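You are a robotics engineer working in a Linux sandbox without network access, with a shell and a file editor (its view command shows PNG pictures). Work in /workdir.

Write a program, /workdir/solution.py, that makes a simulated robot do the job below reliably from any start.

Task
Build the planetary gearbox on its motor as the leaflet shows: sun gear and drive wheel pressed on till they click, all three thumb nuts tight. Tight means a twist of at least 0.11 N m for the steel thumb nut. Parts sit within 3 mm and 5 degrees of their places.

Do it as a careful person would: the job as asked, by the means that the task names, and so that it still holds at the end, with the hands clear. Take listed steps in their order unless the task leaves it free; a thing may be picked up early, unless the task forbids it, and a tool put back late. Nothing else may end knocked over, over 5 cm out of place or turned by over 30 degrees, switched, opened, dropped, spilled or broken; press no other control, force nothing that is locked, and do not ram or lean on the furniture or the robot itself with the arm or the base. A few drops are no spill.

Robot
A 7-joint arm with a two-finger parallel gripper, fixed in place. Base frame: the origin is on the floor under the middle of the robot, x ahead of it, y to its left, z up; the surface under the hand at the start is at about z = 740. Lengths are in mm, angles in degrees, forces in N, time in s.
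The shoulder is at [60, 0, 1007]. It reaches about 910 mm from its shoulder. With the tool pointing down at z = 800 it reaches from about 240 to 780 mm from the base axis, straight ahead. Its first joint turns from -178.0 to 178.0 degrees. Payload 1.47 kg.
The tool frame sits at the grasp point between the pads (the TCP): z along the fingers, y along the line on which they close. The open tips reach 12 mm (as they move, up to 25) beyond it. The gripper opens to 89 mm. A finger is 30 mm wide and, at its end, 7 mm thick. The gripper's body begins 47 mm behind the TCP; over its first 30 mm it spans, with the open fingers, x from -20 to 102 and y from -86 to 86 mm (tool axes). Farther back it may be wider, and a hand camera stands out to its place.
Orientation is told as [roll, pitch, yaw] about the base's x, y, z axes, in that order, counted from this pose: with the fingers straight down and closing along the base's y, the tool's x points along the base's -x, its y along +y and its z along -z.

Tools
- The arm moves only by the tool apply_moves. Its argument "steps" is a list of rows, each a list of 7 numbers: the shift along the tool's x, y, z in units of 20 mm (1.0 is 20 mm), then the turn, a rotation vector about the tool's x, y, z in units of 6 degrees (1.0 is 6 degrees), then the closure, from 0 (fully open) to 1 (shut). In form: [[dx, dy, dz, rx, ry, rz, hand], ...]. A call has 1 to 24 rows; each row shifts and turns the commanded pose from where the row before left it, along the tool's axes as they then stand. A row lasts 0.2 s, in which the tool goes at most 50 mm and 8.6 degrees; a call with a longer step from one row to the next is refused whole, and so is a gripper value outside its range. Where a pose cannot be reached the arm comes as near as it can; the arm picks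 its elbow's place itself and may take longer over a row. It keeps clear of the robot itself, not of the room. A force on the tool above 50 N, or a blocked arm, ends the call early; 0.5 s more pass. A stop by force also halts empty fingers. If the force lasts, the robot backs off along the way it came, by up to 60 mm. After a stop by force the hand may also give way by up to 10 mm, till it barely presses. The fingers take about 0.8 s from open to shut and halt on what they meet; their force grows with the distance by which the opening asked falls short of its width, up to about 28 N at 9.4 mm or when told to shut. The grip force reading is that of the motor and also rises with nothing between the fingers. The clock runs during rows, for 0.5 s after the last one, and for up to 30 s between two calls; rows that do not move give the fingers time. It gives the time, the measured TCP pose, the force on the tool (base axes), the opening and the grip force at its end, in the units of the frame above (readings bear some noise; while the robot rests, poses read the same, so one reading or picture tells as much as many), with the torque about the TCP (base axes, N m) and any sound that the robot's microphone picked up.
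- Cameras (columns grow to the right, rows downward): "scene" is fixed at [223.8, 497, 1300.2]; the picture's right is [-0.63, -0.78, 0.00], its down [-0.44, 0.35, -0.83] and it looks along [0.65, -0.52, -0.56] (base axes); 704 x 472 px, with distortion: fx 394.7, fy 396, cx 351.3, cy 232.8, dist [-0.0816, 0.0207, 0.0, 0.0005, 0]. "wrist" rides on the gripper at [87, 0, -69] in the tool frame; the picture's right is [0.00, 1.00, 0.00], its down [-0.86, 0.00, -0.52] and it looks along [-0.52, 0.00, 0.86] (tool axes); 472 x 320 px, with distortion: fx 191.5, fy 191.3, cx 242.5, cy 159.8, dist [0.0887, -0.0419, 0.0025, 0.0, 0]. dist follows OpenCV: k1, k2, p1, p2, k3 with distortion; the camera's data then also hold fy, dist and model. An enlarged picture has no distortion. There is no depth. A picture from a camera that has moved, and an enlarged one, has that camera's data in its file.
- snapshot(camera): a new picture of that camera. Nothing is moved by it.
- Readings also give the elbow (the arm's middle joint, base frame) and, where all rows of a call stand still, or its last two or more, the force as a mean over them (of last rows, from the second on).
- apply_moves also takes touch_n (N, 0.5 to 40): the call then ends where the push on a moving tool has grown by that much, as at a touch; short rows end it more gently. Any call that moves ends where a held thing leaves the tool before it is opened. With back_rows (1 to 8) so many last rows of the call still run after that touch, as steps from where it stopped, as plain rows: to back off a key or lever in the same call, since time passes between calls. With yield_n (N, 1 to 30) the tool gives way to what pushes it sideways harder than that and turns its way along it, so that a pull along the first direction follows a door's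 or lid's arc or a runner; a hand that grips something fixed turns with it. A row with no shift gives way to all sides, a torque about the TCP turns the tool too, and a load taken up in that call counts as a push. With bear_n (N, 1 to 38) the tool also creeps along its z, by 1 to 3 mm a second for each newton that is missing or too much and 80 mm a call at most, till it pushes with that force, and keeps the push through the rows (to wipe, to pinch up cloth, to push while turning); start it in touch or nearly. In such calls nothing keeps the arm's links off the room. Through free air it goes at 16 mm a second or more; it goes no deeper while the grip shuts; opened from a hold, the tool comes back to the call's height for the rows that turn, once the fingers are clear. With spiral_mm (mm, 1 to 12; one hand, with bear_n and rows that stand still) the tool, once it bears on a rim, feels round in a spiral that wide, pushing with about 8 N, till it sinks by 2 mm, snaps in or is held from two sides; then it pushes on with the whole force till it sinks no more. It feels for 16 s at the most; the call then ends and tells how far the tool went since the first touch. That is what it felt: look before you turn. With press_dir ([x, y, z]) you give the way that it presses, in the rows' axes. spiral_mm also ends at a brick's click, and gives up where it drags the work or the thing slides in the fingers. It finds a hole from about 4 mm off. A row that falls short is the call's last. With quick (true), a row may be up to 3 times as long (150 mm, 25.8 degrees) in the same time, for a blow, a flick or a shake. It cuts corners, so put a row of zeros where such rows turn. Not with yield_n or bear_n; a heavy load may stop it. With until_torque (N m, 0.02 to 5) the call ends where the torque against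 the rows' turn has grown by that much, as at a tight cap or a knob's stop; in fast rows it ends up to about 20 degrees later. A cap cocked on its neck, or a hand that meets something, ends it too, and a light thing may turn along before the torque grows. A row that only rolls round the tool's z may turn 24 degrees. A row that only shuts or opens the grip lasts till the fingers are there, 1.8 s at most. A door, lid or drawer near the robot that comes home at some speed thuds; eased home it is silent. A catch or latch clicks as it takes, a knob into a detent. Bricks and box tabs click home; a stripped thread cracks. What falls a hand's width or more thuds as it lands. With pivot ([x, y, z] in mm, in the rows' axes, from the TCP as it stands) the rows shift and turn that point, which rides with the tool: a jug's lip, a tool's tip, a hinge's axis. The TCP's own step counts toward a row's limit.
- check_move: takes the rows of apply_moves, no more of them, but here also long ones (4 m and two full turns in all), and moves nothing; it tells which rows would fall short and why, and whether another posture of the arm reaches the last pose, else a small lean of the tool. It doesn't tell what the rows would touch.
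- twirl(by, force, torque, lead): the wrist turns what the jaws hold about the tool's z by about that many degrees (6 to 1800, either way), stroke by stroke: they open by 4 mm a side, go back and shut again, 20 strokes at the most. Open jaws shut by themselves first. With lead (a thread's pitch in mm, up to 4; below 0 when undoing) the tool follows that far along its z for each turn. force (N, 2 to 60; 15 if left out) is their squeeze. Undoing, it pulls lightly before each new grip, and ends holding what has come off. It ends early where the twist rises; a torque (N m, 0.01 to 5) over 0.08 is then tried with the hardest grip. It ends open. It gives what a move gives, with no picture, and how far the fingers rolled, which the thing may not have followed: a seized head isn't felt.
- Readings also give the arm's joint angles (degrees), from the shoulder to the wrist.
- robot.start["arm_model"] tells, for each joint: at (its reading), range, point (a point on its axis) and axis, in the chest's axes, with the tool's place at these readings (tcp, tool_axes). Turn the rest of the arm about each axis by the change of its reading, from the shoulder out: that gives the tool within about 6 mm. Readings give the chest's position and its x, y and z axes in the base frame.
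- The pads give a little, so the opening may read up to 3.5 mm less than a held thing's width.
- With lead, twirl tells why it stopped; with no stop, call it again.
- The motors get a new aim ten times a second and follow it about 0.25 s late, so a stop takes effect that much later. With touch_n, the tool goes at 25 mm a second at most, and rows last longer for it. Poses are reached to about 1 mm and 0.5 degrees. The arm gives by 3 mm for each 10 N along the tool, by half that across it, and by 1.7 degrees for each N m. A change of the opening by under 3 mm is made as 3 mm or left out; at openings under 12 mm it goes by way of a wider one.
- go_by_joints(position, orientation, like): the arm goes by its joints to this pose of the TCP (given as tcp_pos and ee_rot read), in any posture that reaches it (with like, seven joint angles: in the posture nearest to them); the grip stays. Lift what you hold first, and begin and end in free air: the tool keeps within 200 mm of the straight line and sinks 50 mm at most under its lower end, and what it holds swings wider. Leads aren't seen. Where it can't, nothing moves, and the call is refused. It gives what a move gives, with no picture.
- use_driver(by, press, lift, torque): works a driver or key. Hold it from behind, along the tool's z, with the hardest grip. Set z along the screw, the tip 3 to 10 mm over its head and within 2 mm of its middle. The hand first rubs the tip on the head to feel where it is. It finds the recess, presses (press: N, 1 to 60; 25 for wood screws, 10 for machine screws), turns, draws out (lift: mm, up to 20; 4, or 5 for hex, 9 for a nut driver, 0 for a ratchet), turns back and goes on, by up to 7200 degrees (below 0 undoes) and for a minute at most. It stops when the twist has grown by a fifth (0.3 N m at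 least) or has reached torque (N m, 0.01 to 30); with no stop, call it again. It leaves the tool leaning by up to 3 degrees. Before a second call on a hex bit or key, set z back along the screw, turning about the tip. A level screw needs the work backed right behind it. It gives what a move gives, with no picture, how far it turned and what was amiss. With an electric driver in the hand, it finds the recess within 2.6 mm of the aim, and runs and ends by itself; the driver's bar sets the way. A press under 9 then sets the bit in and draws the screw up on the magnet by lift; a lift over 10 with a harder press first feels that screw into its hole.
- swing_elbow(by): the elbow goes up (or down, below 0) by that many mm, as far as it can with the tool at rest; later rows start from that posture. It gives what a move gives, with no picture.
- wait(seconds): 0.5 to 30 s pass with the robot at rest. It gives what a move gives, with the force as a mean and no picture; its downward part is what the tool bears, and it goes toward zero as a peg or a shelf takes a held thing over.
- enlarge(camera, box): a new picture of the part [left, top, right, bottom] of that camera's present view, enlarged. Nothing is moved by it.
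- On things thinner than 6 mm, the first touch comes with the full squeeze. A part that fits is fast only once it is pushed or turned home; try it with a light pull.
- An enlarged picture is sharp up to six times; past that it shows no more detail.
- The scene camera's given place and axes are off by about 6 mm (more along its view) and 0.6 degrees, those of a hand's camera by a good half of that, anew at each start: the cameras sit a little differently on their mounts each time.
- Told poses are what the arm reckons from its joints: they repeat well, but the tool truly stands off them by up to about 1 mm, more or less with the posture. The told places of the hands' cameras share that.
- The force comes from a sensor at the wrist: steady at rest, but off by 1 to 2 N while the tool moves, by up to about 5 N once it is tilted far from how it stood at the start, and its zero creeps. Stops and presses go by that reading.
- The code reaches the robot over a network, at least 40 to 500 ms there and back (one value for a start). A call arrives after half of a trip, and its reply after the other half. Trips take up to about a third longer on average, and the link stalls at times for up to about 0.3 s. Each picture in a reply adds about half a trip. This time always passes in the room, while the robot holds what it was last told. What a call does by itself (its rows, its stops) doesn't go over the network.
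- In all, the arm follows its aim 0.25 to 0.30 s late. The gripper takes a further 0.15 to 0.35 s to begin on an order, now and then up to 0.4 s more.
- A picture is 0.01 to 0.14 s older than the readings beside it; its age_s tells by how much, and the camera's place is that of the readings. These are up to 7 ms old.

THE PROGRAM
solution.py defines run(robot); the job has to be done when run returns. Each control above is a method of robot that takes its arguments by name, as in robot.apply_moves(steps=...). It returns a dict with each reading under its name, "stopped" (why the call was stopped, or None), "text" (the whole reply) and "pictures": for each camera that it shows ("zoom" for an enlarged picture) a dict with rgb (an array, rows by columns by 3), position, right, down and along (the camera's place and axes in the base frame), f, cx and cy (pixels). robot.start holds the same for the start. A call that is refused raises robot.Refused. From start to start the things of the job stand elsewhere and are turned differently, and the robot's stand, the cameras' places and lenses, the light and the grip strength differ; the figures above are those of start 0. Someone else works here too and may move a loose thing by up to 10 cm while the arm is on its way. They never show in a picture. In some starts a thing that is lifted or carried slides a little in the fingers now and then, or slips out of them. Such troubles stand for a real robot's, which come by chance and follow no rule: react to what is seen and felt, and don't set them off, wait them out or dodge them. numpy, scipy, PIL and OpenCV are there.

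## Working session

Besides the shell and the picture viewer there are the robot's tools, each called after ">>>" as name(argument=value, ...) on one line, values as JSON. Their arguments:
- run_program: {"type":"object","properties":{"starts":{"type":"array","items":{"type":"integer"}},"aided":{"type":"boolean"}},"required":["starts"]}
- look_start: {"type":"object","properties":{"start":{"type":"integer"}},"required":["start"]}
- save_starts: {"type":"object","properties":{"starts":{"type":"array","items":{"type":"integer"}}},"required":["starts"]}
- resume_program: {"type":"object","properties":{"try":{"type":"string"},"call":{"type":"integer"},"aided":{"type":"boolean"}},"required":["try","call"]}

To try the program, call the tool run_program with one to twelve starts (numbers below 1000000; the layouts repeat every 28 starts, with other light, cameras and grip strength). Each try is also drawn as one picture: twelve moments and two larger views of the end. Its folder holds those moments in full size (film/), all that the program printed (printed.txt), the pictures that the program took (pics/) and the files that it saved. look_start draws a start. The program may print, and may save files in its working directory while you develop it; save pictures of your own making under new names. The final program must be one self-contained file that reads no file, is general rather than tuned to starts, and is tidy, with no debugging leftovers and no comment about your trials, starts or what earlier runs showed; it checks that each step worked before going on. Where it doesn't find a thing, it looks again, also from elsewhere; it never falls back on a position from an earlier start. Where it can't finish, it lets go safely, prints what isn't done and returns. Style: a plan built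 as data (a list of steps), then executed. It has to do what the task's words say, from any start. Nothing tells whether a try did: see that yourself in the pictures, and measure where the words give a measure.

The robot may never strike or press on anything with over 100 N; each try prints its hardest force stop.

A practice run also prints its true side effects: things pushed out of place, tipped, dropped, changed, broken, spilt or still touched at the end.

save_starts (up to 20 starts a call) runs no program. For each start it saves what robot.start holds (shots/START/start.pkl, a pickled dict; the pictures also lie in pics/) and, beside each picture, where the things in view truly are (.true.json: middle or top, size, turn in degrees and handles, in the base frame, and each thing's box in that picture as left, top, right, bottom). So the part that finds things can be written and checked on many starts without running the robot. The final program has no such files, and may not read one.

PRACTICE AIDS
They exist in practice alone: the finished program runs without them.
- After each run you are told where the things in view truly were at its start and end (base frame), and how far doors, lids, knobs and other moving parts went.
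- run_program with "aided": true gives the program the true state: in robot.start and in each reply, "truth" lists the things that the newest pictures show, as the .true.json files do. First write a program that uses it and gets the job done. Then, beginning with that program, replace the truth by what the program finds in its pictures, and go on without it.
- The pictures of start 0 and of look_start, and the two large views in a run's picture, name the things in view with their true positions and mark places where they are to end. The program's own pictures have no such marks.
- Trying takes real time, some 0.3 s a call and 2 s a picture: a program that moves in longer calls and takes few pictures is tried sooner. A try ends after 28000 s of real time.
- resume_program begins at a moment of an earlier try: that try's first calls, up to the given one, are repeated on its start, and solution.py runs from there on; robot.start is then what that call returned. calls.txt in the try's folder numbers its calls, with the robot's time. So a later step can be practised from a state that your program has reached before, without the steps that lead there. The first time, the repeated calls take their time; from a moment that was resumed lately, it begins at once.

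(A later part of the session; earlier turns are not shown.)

```bash
cd /workdir && cat src/e_bench.py src/f_plan.py
```

```text
# ------------------------------------------------------------------------------------- what is on the table

TABLE_GUESS = 740.0
SHAFT_HEIGHT = 15.0
TRAVEL_HEIGHT = 185.0
CLEAR_FIT = 0.6
GOOD_FIT = 0.5
FAIR_FIT = 0.45
FARTHEST_ROLL = 260.0
LEAFLET_GAP = 150.0     # the least by which it stands behind the motor
LEAFLET_LEAN = 25.0


def hidden_by(thing, point, eye):
    into = inverse(thing.pose)
    return thing.shape.hides(transform(into, [point]), transform(into, eye))[0]


class Bench:
    """Finds the motor and the loose parts, and knows where there is room."""

    def __init__(self, arm, camera, wanted):
        self.arm, self.camera = arm, camera
        self.table = TABLE_GUESS
        self.wood = None        # the warmth of the table's colour
        self.wanted = wanted    # the shapes of the motor and of the parts that are not on it yet
        self.things = []        # the motor and the loose parts
        self.built = []         # the parts that are on the motor
        self.places = []        # all places where a thing has lain
        self.mirages = []       # places where a closer look showed nothing
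        self.falls = {}         # for each shape, where such a part last fell

    @property
    def motor(self):
        return self.of_kind(MOTOR)[0]

    def of_kind(self, shape):
        return sorted((thing for thing in self.things if thing.shape is shape), key=lambda thing: -thing.quality)

    def lacks(self, shape):
        return len(self.of_kind(shape)) < self.wanted.count(shape)

    @property
    def stack(self):
        return self.of_kind(MOTOR)[:1] + self.built

    @property
    def stack_top(self):
        return max(thing.pose[2, 3] + thing.shape.height for thing in self.stack)

    def in_stack(self, shape):
        return next(thing for thing in self.stack if thing.shape is shape)

    def ground(self, place):
        """The point on which a thing at this place rests: on the table, or on the motor's foot."""
        on_foot = np.all(np.abs(transform(inverse(self.motor.pose), place)[:2]) < FOOT_SIZE)
        return np.array([*place[:2], self.table + FOOT_HEIGHT * on_foot])

    def way(self, target):
        """The empty hand's way to the target, once the elbow has been righted if it needs that."""
        arm = self.arm
        if arm.wound_up:
            station = self.stations(arm.azimuth(arm.aim[:3, 3]))[0]
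            arm.follow(arm.line(raised(arm.aim, max(0, station[2, 3] - arm.aim[2, 3]))), rest=1)
            arm.unwind(station)
        return arm.way(target, self.table + TRAVEL_HEIGHT)

    def travel(self, target):
        self.arm.go(self.way(target))

    def approach(self, target, hand):
        """Travels to the target, gently where the hand may meet the leaflet; tells whether it got there."""
        arm, way = self.arm, self.way(target)
        doubtful = list(takewhile(lambda tool: self.leaflet_clearance(tool, hand, self.motor) < 0, reversed(way)))[::-1]
        arm.go(way[:len(way) - len(doubtful)])
        safe = arm.aim
        if doubtful and arm.follow(doubtful, rest=1, touch_n=8):
            arm.go(arm.line(safe))
            return False
        return True

    def stations(self, azimuth):
        """Two poses for the tool that together show the table in one direction, near and far."""
        foot = self.arm.shoulder * (1, 1, 0)
        return [tool_pose(foot + polar(radius, azimuth, self.table + 260), azimuth, tilt)
                for radius, tilt in ((480, 0), (550, 31))]

    def look_at(self, place, kinds):
        """Notes the things of these kinds that lie round a place."""
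        azimuth = self.arm.azimuth(place)
        radius = np.clip(np.linalg.norm(place[:2] - self.arm.shoulder[:2]) - 50, 300, 620)
        self.arm.set_opening(FULL_OPENING)
        self.travel(tool_pose(self.arm.shoulder * (1, 1, 0) + polar(radius, azimuth, self.table + 190), azimuth, 15))
        self.look_round(kinds)

    def survey(self, kinds, azimuth):
        """Looks over the table, from one direction outward, till all things of these kinds are found."""
        ahead = [azimuth + 38 * k for k in sorted(range(-2, 3), key=lambda k: abs(azimuth + 38 * k) + 100 * abs(k))]
        self.arm.set_opening(FULL_OPENING)
        while ahead and any(map(self.lacks, kinds)):
            stations = self.stations(ahead.pop(0))
            for station in stations[::-1] if tilt_of(self.arm.aim) > 20 else stations:
                if any(map(self.lacks, kinds)):
                    self.travel(station)
                    self.look_round(kinds)
            if self.of_kind(MOTOR):
                ahead.sort(key=lambda direction: abs(direction - self.arm.azimuth(self.motor.pose[:3, 3])))

    def look_round(self, kinds):
        """Notes the things of these kinds that show from where the arm stands."""
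        top = self.camera.overview(self.table)
        if self.wood is None:
            self.wood = warmth(top.image[top.image.any(2)])
        self.note_upright(top, kinds)
        for shape in kinds:
            if shape in self.falls and self.lacks(shape):
                self.note_fallen(top, shape)

    def note_upright(self, top, kinds):
        leads = []
        for shape in kinds:
            for score, place in top.candidates(shape, self.table + PLATE_HEIGHT * (shape is MOTOR), 25):
                if shape.period == 120 and shape.radius > 30:
                    score = min(score, 1.5 * top.best_yaw(shape, place)[1])
                if score > 0.35 and painted(shape, top.tint(shape, place)) and (
                        shape is MOTOR or not self.behind_stack(place + (0, 0, shape.height), top.eye)):
                    leads.append((shape, place, score))
        pictures = []
        for shape, place, _ in sorted(leads, key=lambda lead: (-lead[0].radius // 15, -lead[2])):
            if any(self.overlap(thing, shape, place) and (thing.shape is shape or thing.shape.radius > 2 * shape.radius)
                   for thing in self.things):
                continue
            near = [view for where, view in pictures if np.linalg.norm(where - place) < 5]
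            if not near:
                near = [self.camera.aim_at(place + (0, 0, shape.height / 2), shape.radius + 22)]
                pictures.append((place, near[0]))
            found = search(near[0], shape, place, 5, self.blockers(place) * (shape is not MOTOR), 4, by_colour=True)
            if found and found.quality > GOOD_FIT:
                self.note(found)

    def note_fallen(self, top, shape):
        """Looks at what is not accounted for round the place of a fall, the nearest first."""
        def distance(place):
            return np.linalg.norm((place - self.falls[shape])[:2])

        def depth(place):
            return (place[:2] - self.motor.pose[:2, 3]) @ self.motor.pose[:2, 0]

        leaflet = max(LEAFLET_GAP, max(map(depth, self.places)) + 40)
        others = [thing for thing in self.things if thing.shape.bulk >= shape.bulk]
        middles = [top.eye + (place - top.eye) / top.scale(self.table + min(shape.radius, shape.height))
                   for place in top.clutter(0.8 * shape.radius)]
        middles = [middle for middle in middles if distance(middle) < FARTHEST_ROLL and depth(middle) < leaflet
                   and not self.behind_stack(middle, top.eye)
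                   and not any(hidden_by(thing, middle, top.eye) or self.overlap(thing, shape, middle) for thing in others)]
        finds = []
        for middle in sorted(middles, key=distance)[:10]:
            view = self.camera.aim_at(middle, shape.radius + 22)
            found = search(view, shape, self.ground(middle), shape.radius + 3, self.blockers(middle), fallen=True)
            if found and found.quality > CLEAR_FIT and self.note(found):
                return
            finds += [found] if found and found.quality > FAIR_FIT else []
        for found in sorted(finds, key=lambda found: -found.quality):
            if self.note(found):
                return

    def behind_stack(self, point, eye):
        return any(hidden_by(thing, point, eye) for thing in self.stack)

    def blockers(self, place):
        """The motor and what is on it, if they may hide something at this place."""
        return [(thing.shape, thing.pose) for thing in self.stack if apart(thing.pose, pose(place)) < 160]

    @staticmethod
    def overlap(thing, shape, place):
        """Whether a shape at this place would be where the thing is; on the motor's foot there is room."""
        span = sum(36 if kind is MOTOR else kind.radius for kind in (thing.shape, shape))
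        return np.linalg.norm(thing.middle[:2] - place[:2]) < 0.65 * span

    def is_drawing(self, found):
        """Whether a find has paper round it rather than the table, as the leaflet's drawings do."""
        round_it = found.view.pixels(arc(found.shape.radius + 14, 0)[:, :3] + (*found.middle[:2], self.table))
        return not self.blockers(found.middle) and warmth(sample(found.view.smooth, round_it[None])) < self.wood - 0.16

    def note(self, found):
        """Keeps a find, unless a bulkier thing or a better fit is there, or it is not real; tells whether."""
        rivals = [thing for thing in self.things if self.overlap(thing, found.shape, found.middle)]
        if (any((thing.shape.bulk, thing.quality) >= (found.shape.bulk, found.quality) for thing in rivals)
                or sum(np.linalg.norm(found.middle[:2] - place) < 10 for place in self.mirages) > 1 or self.is_drawing(found)):
            return False
        self.things = [thing for thing in self.things if thing not in rivals] + [found]
        self.places.append(found.middle[:2])
        return True

    def forget(self, part):
        self.things.remove(part)
        self.mirages.append(part.middle[:2])

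    def calibrate(self):
        """Finds how the camera truly sits on the hand, from views of the motor from several sides."""
        arm, camera, motor = self.arm, self.camera, self.motor
        centre = motor.pose[:3, 3]
        outward = arm.azimuth(centre)
        motor.pose = turned_near(motor.pose, outward, 120)
        finds, tools, tolds = [], [], []
        for turn, back in ((0, 80), (-120, 0), (120, 0), (0, 0)):
            station = tool_pose(centre + polar(-back, outward, 80), outward + turn)
            arm.go(arm.way(station, station[2, 3] if finds else self.table + TRAVEL_HEIGHT))
            view = camera.aim_at(centre + (0, 0, 18), 58)
            tools.append(arm.pose)
            tolds.append(view.told)
            found = search(view, MOTOR, centre, 20, slack=4)
            if found:
                found = fit(view, MOTOR, turned_near(found.pose, outward, 120), shift=(3, 3, 5), turn=(1, 1, 3))
            if found and found.quality > GOOD_FIT:
                finds.append(found)
        if len(finds) < 3:
            raise Trouble("the motor did not show well enough to calibrate the camera")

        def placer(view):
            return lambda n: inverse(view.told @ pose(n[:3], n[3:6])) @ motor.pose @ upright(n[6:9], n[9])

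        marks = np.array([polar(STUD_CIRCLE, angle, z) for angle in THIRDS for z in (0, 43)])
        spreads = np.array([4, 4, 4, 0.5, 0.5, 0.5, 20, 20, 20, 10])

        def misfits(numbers):
            return np.concatenate([(seen.view.project(transform(placer(seen.view)(numbers), marks))
                                    - seen.view.pixels(transform(seen.pose, marks))).ravel() for seen in finds]
                                  + [numbers / spreads])

        numbers = least_squares(misfits, np.zeros(10)).x
        numbers = refine([Sight(seen.view, MOTOR, placer(seen.view)) for seen in finds], numbers, spreads, (0.7, 0.4, 0.3, 0.3))
        camera.correction = pose(numbers[:3], numbers[3:6])
        camera.match_readings(tools, tolds)
        motor.pose = shifted(motor.pose @ upright(numbers[6:9], numbers[9]), -camera.offset)
        self.feel_height()

    def feel_height(self):
        """Touches the motor's shaft, since views from all round leave the camera's height open."""
        arm, camera, motor = self.arm, self.camera, self.motor
        heading = arm.azimuth(motor.pose[:3, 3])
        touching = tool_pose(motor.pose[:3, 3] + polar(3.5, heading + 90, SHAFT_HEIGHT + tip_length(0)), heading)
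        arm.grip(0)
        if arm.follow(arm.line(raised(touching, 18)), touch_n=4) or not arm.follow(
                arm.line(raised(touching, -16), step=1.5), touch_n=3):
            raise Trouble("the motor's shaft is not where it shows")
        error = arm.pose[2, 3] - touching[2, 3]
        arm.follow(arm.line(raised(arm.aim, 60)))
        camera.correction = inverse(camera.told_mount) @ pose((0, 0, -error)) @ camera.mount
        motor.pose = raised(motor.pose, error)
        self.table = motor.pose[2, 3] - PLATE_HEIGHT
        parts, self.things = [thing for thing in self.things if thing is not motor], [motor]
        for part in parts:
            seen_at = part.view.pixels(part.pose[None, :3, 3])
            part.view.camera = camera.tool_at(part.view.told) @ camera.mount
            part.pose = upright(part.view.on_plane(seen_at, self.table)[0], yaw_of(part.pose))
            self.note(part)

    def clearance(self, tool, hand, things):
        """How far the hand at this pose stays from these things.  Heights are known better, and count fourfold."""
        skin = transform(tool, hand.skin)
        columns = np.array([[*transform(thing.pose, (x, y, top)), radius] for thing in things if apart(thing.pose, tool) < 340
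                            for x, y, _, radius, _, top in thing.shape.solids]).reshape(-1, 4)
        skin = skin[skin[:, 2] < columns[:, 2].max(initial=0) + 10]
        beside = np.hypot(skin[:, :1] - columns[:, 0], skin[:, 1:2] - columns[:, 1]) - columns[:, 3]
        return np.maximum(beside, 4 * (skin[:, 2:] - columns[:, 2])).min(initial=10.0)

    def leaflet_clearance(self, tool, hand, part, gap=30.0):
        """The same for a leaflet that leans back from a gap behind the part, or from well behind the motor."""
        into = inverse(self.motor.pose)
        foot = max(transform(into, part.middle)[0] + part.shape.radius + gap, LEAFLET_GAP)
        skin = transform(into @ tool, hand.skin)
        return (foot + (skin[:, 2] + PLATE_HEIGHT) * np.tan(np.radians(LEAFLET_LEAN)) - skin[:, 0]).min()

    def free_spots(self, near):
        """Roomy places within easy reach, the best first, among the places where things have lain."""
        places = np.array(self.places)
        spots = np.vstack([(share * places[:, None] + (1 - share) * places).reshape(-1, 2) for share in (0, 0.25, 0.5)])
        room = np.min([np.linalg.norm(spots - thing.pose[:2, 3], axis=1) - thing.shape.radius * (1 + 0.7 * (thing.shape is MOTOR))
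                       for thing in self.things], 0)
        radius = np.linalg.norm(spots - self.arm.shoulder[:2], axis=1)
        merit = np.minimum(room, 75) - np.maximum(0, np.abs(radius - 510) - 80) - 0.02 * np.linalg.norm(spots - near[:2], axis=1)
        best = []
        for spot in spots[np.argsort(-merit)]:
            if len(best) < 5 and all(np.linalg.norm(spot - other[:2]) > 35 for other in best):
                best.append(np.array([*spot, self.table]))
        return best


# -------------------------------------------------------------------------------------------------- the plan

@dataclass
class Grip:
    """How the fingers meet an upright part."""
    width: float            # between the pads
    tips: float             # the height of the finger tips over the part's underside
    shift: float = 0.0      # where its axis lies along the tool's x
    turns: tuple = (0.0,)   # the tool's headings that will do, in the part's frame

    def holding(self, turn, tilt=0.0):
        """The tool's pose in the part's frame.  The fingers tilt about where they hold it."""
        pivot = (self.shift, 0, tip_length(self.width) - CORNER_RADIUS)
        return tool_pose((0, 0, self.tips + CORNER_RADIUS), turn, tilt) @ pose(np.negative(pivot))


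@dataclass
class Step:
    shape: Shape
    guide: Shape            # what is measured to find the seat
    seat: np.ndarray        # the part's place, round the guide's axis and over the motor's plate
    entry: float            # the height over the seat at which it meets what it goes on
    grip: Grip              # how it is held while it is put in
    push: Grip              # how the finger tips push on its top
    finish: str = "settle"  # the method of Builder that takes it home
    stop: float = 0.0       # the height over the seat down to which it slides freely in the fingers


def every(step, period=360):
    return tuple(range(0, period, step))


PLAN = [
    Step(CARRIER, MOTOR, upright(), 4, Grip(39.6, 0.3, -6, (0, -8, 8)), Grip(20, 27.5, -6)),
    Step(SUN, MOTOR, upright((0, 0, 4.5)), 10.5, Grip(17.4, 2, -11.5), Grip(7.5, 10, -10), "press", 1.2),
    *[Step(PLANET, CARRIER, upright(polar(PIN_CIRCLE, angle, 4.5), 15), 23, Grip(11.5, 11.5, -2, every(5, 30)), Grip(7.5, 18, -2))
      for angle in THIRDS],
    Step(RING, MOTOR, upright(), 43.2, Grip(54.7, 16, -9.5), Grip(45, 28.8, -9.5)),
    Step(OUTPUT, CARRIER, upright((0, 0, 22.5)), 5, Grip(7.9, 23, 0, every(15, 120)), Grip(0, 35.8)),
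    Step(COVER, RING, upright((0, 0, 28.8)), 21, Grip(29.5, 6.5, 0, every(15, 120)), Grip(22, 13.7)),
    Step(BEARING, COVER, upright((0, 0, 38.3)), 20, Grip(22, 2.3, 0, every(15)), Grip(12, 7), "settle", 2.2),
    *[Step(NUT, COVER, upright(polar(STUD_CIRCLE, angle, 33.9)), 9.3, Grip(16.7, 9.8, 0, every(15)), Grip(8, 16.3), "screw", 6.5)
      for angle in THIRDS],
    Step(WHEEL, COVER, upright((0, 0, 45.1)), 13.2, Grip(19.9, 8, 0, every(15)), Grip(7.5, 17), "press", 1.3),
]
```

```bash
cd /workdir && sed -n 1,330p src/g_build.py
```

```text
# ---------------------------------------------------------------------------------------------- the builder

PICK_HOVER = 45.0
SEAT_HOVER = 25.0
CARRY_HEIGHT = 44.0
APPROACH_SLACK = 10.0
RELEASE_SLACK = 5.0
LOOK_OPENING = 60.0
LEAST_CLEARANCE = 1.0
LEAST_SPARE_REACH = 9.0
TILTS = (-22, -11, 0, 12, 25, 38, 50, 62)       # those at which the hand stays clear of the table
# Tilts of the hand with the part's place along its x: at the fingers' lower corner, then at the upper one.
RELAYS = ((0, 0), (12, -11), (20, -11), (28, -11), (35, -11), (42, -11), (-12, 11), (48, -11), (-22, 11), (55, -11),
          (0, -11), (-12, -11), (12, 11), (20, 11), (28, 11), (35, 11))
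UNFIT = -100.0                                  # the merit of a pose that has no room
RISKY = -20.0                                   # that of one which may meet something unseen
SPINS = (0, -5, 5, -10, 10)                     # by which a part may have turned since it was seen
SEAT_TOLERANCE = 1.5
SETTLE_FORCE = 10.0
PRESS_FORCES = (24.0, 34.0)
THREAD_PITCH = 1.0
STROKE_LIMIT = 150.0
TWISTS = (0.16, 0.145, 0.13, 0.12)              # N m; the later ones are for fingers that slip before the first


@dataclass
class Grasp:
    """A way to take a part from the table."""
    width: float
    holding: np.ndarray     # the tool's pose in the part's frame
    direct: bool = False    # whether the part can be put in that way
    swing: float = 0.0      # else, by how much the tool's tilt changes before it is set down again


def in_line(part, seat):
    """Whether a part, if there is one, is right over a seat and turned like it."""
    return part and apart(part.pose, seat) < 2 and abs(wrap(yaw_of(part.pose) - yaw_of(seat), part.shape.period or 1)) < 6


class Builder:
    def __init__(self, robot, plan):
        self.arm = Arm(robot)
        self.camera = Camera(robot, self.arm)
        self.bench = Bench(self.arm, self.camera, [MOTOR] + [step.shape for step in plan])
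        self.held = None        # the part in the hand, with its pose in the tool's frame
        self.misses = []        # the tool's poses at which a grasp failed

    def prepare(self):
        """Finds the motor and the parts, and calibrates the camera."""
        arm, bench = self.arm, self.bench
        azimuth = arm.azimuth(arm.pose[:3, 3])
        azimuth -= 20 * np.sign(azimuth)
        arm.unwind(bench.stations(azimuth)[0])
        bench.survey(KINDS, azimuth)
        if bench.lacks(MOTOR):
            bench.survey(KINDS, azimuth + 19)
        if bench.lacks(MOTOR):
            raise Trouble("the motor was not found")
        bench.calibrate()
        bench.survey(KINDS, arm.azimuth(bench.motor.pose[:3, 3]))

    # ------------------------------------------------------------------------------------- choosing grasps

    def in_range(self, tool):
        above = raised(tool, self.bench.table + TRAVEL_HEIGHT - tool[2, 3])
        return (abs(self.arm.wrist_turn(tool)) < WRIST_LIMIT
                and min(self.arm.spare_reach(tool), self.arm.spare_reach(above)) > LEAST_SPARE_REACH)

    def merit(self, tool, room):
        """How good a pose is; `room` gives the hand's clearance there."""
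        if not self.in_range(tool):
            return 10 * UNFIT
        clearance = room()
        return min(clearance, 6.0) - (self.arm.wrist_turn(tool) / 110) ** 2 + UNFIT * (clearance < LEAST_CLEARANCE)

    def table_merit(self, grasp, part):
        """The merit of a grasp on a part that is on the table."""
        bench, tool = self.bench, part.pose @ grasp.holding
        wide, narrow = hand_at(grasp.width + APPROACH_SLACK), hand_at(grasp.width + 3)

        def room():
            others = [thing for thing in bench.things if thing is not part] + bench.built
            free = min(bench.clearance(tool, wide, others) - 2, bench.leaflet_clearance(tool, wide, part))
            own = 1.0 if has_fallen(part.pose) or grasp.swing else min(bench.clearance(tool, hand, [part]) for hand in (wide, narrow))
            return free if own > 0.9 else min(free, own - 1)

        risks = [part.shape in bench.falls and bench.leaflet_clearance(tool, wide, part, gap=0) < 0]
        risks += [apart(miss, tool) < 20 and np.linalg.norm(turn_of(inverse(miss) @ tool)) < 25 for miss in self.misses]
        return self.merit(tool, room) + RISKY * sum(risks)

    def seat_of(self, step, guide=None):
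        """Where the step's part belongs; a planet gear is turned so that it meshes with the sun gear."""
        bench = self.bench
        guide = (guide or bench.in_stack(step.guide)).pose
        mesh = wrap(yaw_of(guide) - yaw_of(bench.in_stack(SUN).pose), 30) if step.shape is PLANET else 0.0
        return upright((*guide[:2, 3], bench.motor.pose[2, 3]), yaw_of(guide)) @ step.seat @ upright(yaw=mesh)

    def best_seating(self, step, holding):
        """Of the equal ways to seat a part that is held like this, the best as (merit, its spin)."""
        def merit(spin):
            tool = self.seat_of(step) @ upright((0, 0, step.stop + 0.5), spin) @ holding
            return self.merit(tool, lambda: min(self.bench.clearance(tool, hand_at(step.grip.width + slack), self.bench.stack)
                                                for slack in (0, RELEASE_SLACK)))

        return max((merit(spin), spin) for spin in every(step.shape.period or 15))

    def choose_grasp(self, step, part):
        """The best grasp in which the part can be put in; else one in which it can be set down better, or None."""
        grip, period = step.grip, step.shape.period
        seatings = np.array([self.best_seating(step, grip.holding(turn))[0] if period else 0 for turn in grip.turns])
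        seatings = np.minimum(seatings - min(seatings.max(), 0), 0)
        direct = [(seating, Grasp(grip.width, grip.holding(turn + spin), True))
                  for turn, seating in zip(grip.turns, seatings) for spin in every(period or 360)]
        first = self.righting_grasps(part) if has_fallen(part.pose) else [] if is_askew(part.pose) else [direct]
        best = UNFIT / 2, None
        for options in chain(first, self.relay_grasps(grip, part)):
            best = max([best] + [(bonus + self.table_merit(grasp, part), grasp) for bonus, grasp in options],
                       key=lambda option: option[0])
            if best[0] > RISKY / 2:
                break
        return best[1]

    def relay_grasps(self, grip, part):
        """Groups of grasps, the easiest first, in which a part can be taken to a better place."""
        shape, lean, ground = part.shape, lean_of(part.pose), part.shape.lowest(part.pose)
        level = upright((*part.middle[:2], ground), bearing(part.pose[:2, 2]))
        if not has_fallen(part.pose):
            level = raised(upright(transform(part.pose, (0, 0, grip.tips)), yaw_of(part.pose)), -grip.tips)
            higher = [shape.height - 7] if shape is RING else [grip.tips + 2.5] * (shape.radius < 11)
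            grips = [replace(grip, tips=tips, turns=every(5)) for tips in [grip.tips] + higher]
        elif lean > INVERTED_LEAN:
            grips = [Grip(2 * shape.radius, shape.height - 6, turns=every(5))]
        else:
            turns = [side + skew for side in (0, 180) for skew in range(-20, 21, 5)]
            grips = [Grip(width, part.middle[2] - ground - depth, turns=np.add(turns, turn))
                     for width, turn in ((2 * shape.radius, 0), (shape.height + 2, 90)) for depth in (4, 1.5)]
        for tilt, shift in RELAYS:
            usable = [other for other in (replace(other, shift=shift) for other in grips)
                      if hand_at(other.width).lowest(level @ other.holding(0, tilt)) > self.bench.table + 0.2]
            yield [(-0.2 * other.tips, Grasp(other.width, inverse(part.pose) @ level @ other.holding(turn, tilt)))
                   for other in usable for turn in other.turns]

    def righting_grasps(self, part):
        """Groups of grasps across a fallen part, those first that let it be turned up farthest and set down softest."""
        shape, lean, ground = part.shape, lean_of(part.pose), part.shape.lowest(part.pose)
        width, top_side = 2 * shape.radius - 0.3, bearing(part.pose[:2, 2])
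        waist = transform(part.pose, (0, 0, shape.waist))
        waist[2] = max(waist[2], ground + 6.5)
        hand, groups = hand_at(width), []
        for tilt, way, along in product(TILTS, (1, -1), (-8, -5, -2, 1, 4)):
            swing = np.clip(tilt + way * lean, TILTS[0], TILTS[-1]) - tilt
            headings = every(20) if lean > INVERTED_LEAN else [top_side + 90 - 90 * way]
            tools = [tool_pose(waist, heading, tilt) @ pose((-along, 0, 3.5 - tip_length(width))) for heading in headings]
            if swing and hand.lowest(tools[0]) > ground + 0.7:
                grasps = [Grasp(width, inverse(part.pose) @ tool, swing=swing) for tool in tools]
                end = tool_pose((0, 0, 0), 0, tilt + swing)
                drop = max(0.0, shape.lowest(end @ inverse(grasps[0].holding)) - hand.lowest(end))
                cost = (lean - abs(swing)) / 6 + drop / 4 + (abs(tilt) + abs(tilt + swing)) / 100
                groups.append((cost, [(0, grasp) for grasp in grasps]))
        return [options for _, options in sorted(groups, key=lambda group: group[0])]

    # ------------------------------------------------------------------------------------------ fetching

    def next_part(self, shape, near):
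        """The loose part of this kind to take next; if none is known, it is looked for from a place outward."""
        bench = self.bench
        if bench.lacks(shape):
            bench.look_at(near, [shape])
        for offset in (0, 19, -10):
            if not bench.of_kind(shape):
                bench.survey([shape], self.arm.azimuth(near) + offset)
            if not bench.of_kind(shape):
                bench.mirages.clear()
                bench.falls.setdefault(shape, near)
        if not bench.of_kind(shape):
            raise Trouble(f"no {shape.name} was found")
        return min(bench.of_kind(shape), key=lambda part: has_fallen(part.pose))

    def fetch(self, step):
        """Takes the step's part from the table, so that it can be put in."""
        arm, bench, shape = self.arm, self.bench, step.shape
        place = bench.motor.pose[:3, 3]
        for _ in range(16):
            part = self.next_part(shape, place)
            place = bench.ground(part.middle)
            part.pose = shape.laid(part.pose, place)
            grasp = self.choose_grasp(step, part)
            if not grasp:
                bench.forget(part)
                continue
            arm.set_opening(grasp.width + APPROACH_SLACK)
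            reached = bench.approach(raised(part.pose @ grasp.holding, PICK_HOVER), hand_at(grasp.width + APPROACH_SLACK))
            if not reached:
                bench.forget(part)
            elif not self.confirm(part, place) or self.table_merit(grasp, part) < UNFIT:
                continue
            if not (reached and self.take(part, grasp)):
                print(f"The {shape.name} was missed." if reached else f"The hand met something on its way to the {shape.name}.")
                self.misses.append(part.pose @ grasp.holding)
                bench.look_at(place, [kind for kind in KINDS[1:] if kind in bench.wanted])
                continue
            bench.things.remove(part)
            if grasp.direct:
                return
            self.set_down(grasp.swing)
        raise Trouble(f"the {shape.name} could not be taken")

    def confirm(self, part, place):
        """Measures a loose part from close by; tells whether it lies as expected."""
        bench, camera, shape = self.bench, self.camera, part.shape
        fallen = shape in bench.falls
        view = camera.aim_at(part.middle, shape.radius + 14 + 8 * fallen)
        self.arm.aim = camera.tool_at(view.told)
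        seen = search(view, shape, place, 10 + 6 * fallen, [camera.fingers(view)] + bench.blockers(place),
                      fallen=fallen, before=part)
        if not seen or seen.quality < (FAIR_FIT if has_fallen(seen.pose) else GOOD_FIT):
            bench.forget(part)
            return False
        expected, period = part.pose, 1 if has_fallen(seen.pose) and shape is not CARRIER else shape.period or 1
        part.pose = max((seen.pose @ upright(yaw=spin) for spin in every(period)), key=lambda frame: frame[:3, 0] @ expected[:3, 0])
        return apart(expected, part.pose) < 4 and np.linalg.norm(turn_of(inverse(expected) @ part.pose)) < 8

    def take(self, part, grasp):
        """Goes down to the part and grips it; tells whether that worked."""
        arm, tool = self.arm, part.pose @ grasp.holding
        way = arm.line(raised(tool, 2), step=5) + arm.line(tool, step=1, start=raised(tool, 2))
        if not arm.follow(way, touch_n=4) and arm.pose[2, 3] > tool[2, 3] + 0.3:
            arm.follow(arm.line(raised(arm.aim, tool[2, 3] - arm.pose[2, 3]), step=0.5), touch_n=4)
        if arm.pose[2, 3] < tool[2, 3] + (1.5 if grasp.direct else 5):
            arm.grip(0, rest=1)
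            if abs(arm.opening - grasp.width + 1) < (3 if grasp.direct else 8):
                arm.held_width = arm.opening
                self.held = Found(part.shape, inverse(arm.pose) @ part.pose)
                if not grasp.direct or self.look_at_held(part) > FAIR_FIT:
                    return True
        self.let_go(grasp.width + APPROACH_SLACK, PICK_HOVER)
        return False

    def look_at_held(self, standing=None):
        """Measures how the part sits between the pads, and tells how well it shows.

        `standing` is the part as it was seen before the pads centred it, if it has not been lifted since.
        """
        shape, camera = self.held.shape, self.camera
        view = camera.aim_at(shape.middle(self.arm.pose @ self.held.pose), shape.radius + 8)
        tool = camera.tool_at(view.told)
        guess, spins = tool @ self.held.pose, (0,)
        if standing:
            guess = shifted(standing.pose, -transform(inverse(tool), standing.middle)[1] * tool[:3, 1])
            spins = SPINS if shape.period else spins
        seen = fit(view, shape, guess, [camera.fingers(view)], (2, 1, 0.02), (0.02, 0.02, 5), yaw_of(tool), spins)
        self.held = replace(seen, pose=inverse(tool) @ seen.pose)
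        return seen.quality

    def has_slid(self):
        """Looks at the held part again; tells whether it has moved between the pads."""
        before = self.held
        if self.look_at_held() > 0.62 * before.quality and np.linalg.norm(self.held.pose[:3, 3] - before.pose[:3, 3]) < 1.2:
            return False
        self.held = before
        return True

    def lowest(self, tool):
        """The height of the lowest point of the hand and the held part."""
        return min(self.held.shape.lowest(tool @ self.held.pose), hand_at(round(self.arm.opening)).lowest(tool))

    def carry(self, target):
        """Takes the held part to the target: slowly and low, as long as the motor is not in the way."""
        arm, bench, hand = self.arm, self.bench, hand_at(round(self.arm.opening))

        def lifted(tool, height):
            return raised(tool, max(0.0, height - self.lowest(tool)))

        def is_free(tool):
            return (apart(tool, bench.motor.pose) > MOTOR.radius + max(self.held.shape.radius, 30) + 5
                    and bench.clearance(tool, hand, bench.stack) > 8 and self.in_range(tool))

        start = lifted(arm.aim, bench.table + CARRY_HEIGHT)
        way = arm.swing(arm.placed((*target[:2, 3], start[2, 3]), start), start, step=18)
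        low = [start] + list(takewhile(is_free, way))
        turn = arm.swing(arm.placed(low[-1][:3, 3], target), low[-1])
        low += takewhile(is_free, turn)
        if len(low) <= len(way) + len(turn):
            height = max(lifted(tool, bench.stack_top + 10)[2, 3] for tool in (low[-1], target))
            up, over = (raised(tool, height - tool[2, 3]) for tool in (low[-1], target))
            low += arm.line(up, start=low[-1]) + [up] + arm.swing(over, up, step=25)
        arm.go(arm.line(start, step=15) + low[1:] + arm.line(target, step=15, start=low[-1]))

    def set_down(self, swing=0.0):
        """Puts the held part on a free place of the table, with the tool's tilt changed by `swing`."""
        arm, bench, shape = self.arm, self.bench, self.held.shape
        grasp, options = Grasp(round(arm.opening), inverse(self.held.pose), swing=swing), []
        for rank, spot in enumerate(bench.free_spots(arm.pose[:3, 3])):
            tools = [tool_pose(spot, arm.azimuth(spot) + turn, tilt_of(arm.aim) + swing) for turn in range(-150, 151, 15)]
            parts = [Found(shape, shape.laid(tool @ self.held.pose, spot)) for tool in tools]
            merit, part = max(((self.table_merit(grasp, part), part) for part in parts), key=lambda option: option[0])
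            options.append((0.3 * rank - merit, rank, part))
        for _, _, part in sorted(options)[:3]:
            tool = part.pose @ grasp.holding
            tool = raised(tool, bench.table - self.lowest(tool))
            self.carry(raised(tool, CARRY_HEIGHT))
            arm.follow(arm.line(raised(tool, 10), step=5) + arm.line(raised(tool, -5), step=1.2, start=raised(tool, 10)), touch_n=3)
            if arm.pose[2, 3] < tool[2, 3] + 10:
                break
        self.let_go(grasp.width + APPROACH_SLACK, PICK_HOVER)
        if lean_of(part.pose) < 45:
            part.pose = shape.laid(upright(yaw=yaw_of(part.pose)), (*part.middle[:2], bench.table))
        part.handled = has_fallen(part.pose)
        bench.things.append(part)

    def let_go(self, opening, rise):
        self.arm.grip(opening, rest=1)
        self.held = None
        self.arm.follow(self.arm.line(raised(self.arm.aim, rise), step=12), rest=1)
        self.arm.aim = self.arm.pose

    # ---------------------------------------------------------------------------------------- putting in

    def measure(self, thing, **options):
        """Where the motor or a part on it shows now."""
        view = self.camera.aim_at(thing.middle, min(thing.shape.radius + 8, 54))
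        return fit(view, thing.shape, thing.pose, self.blockers(view, thing), **options)

    def blockers(self, view, thing=None):
        """All that may hide a thing on the motor in a picture just taken."""
        held = [(self.held.shape, self.camera.tool_at(view.told) @ self.held.pose)] if self.held else []
        return [self.camera.fingers(view)] + [(other.shape, other.pose) for other in self.bench.stack if other is not thing] + held
```

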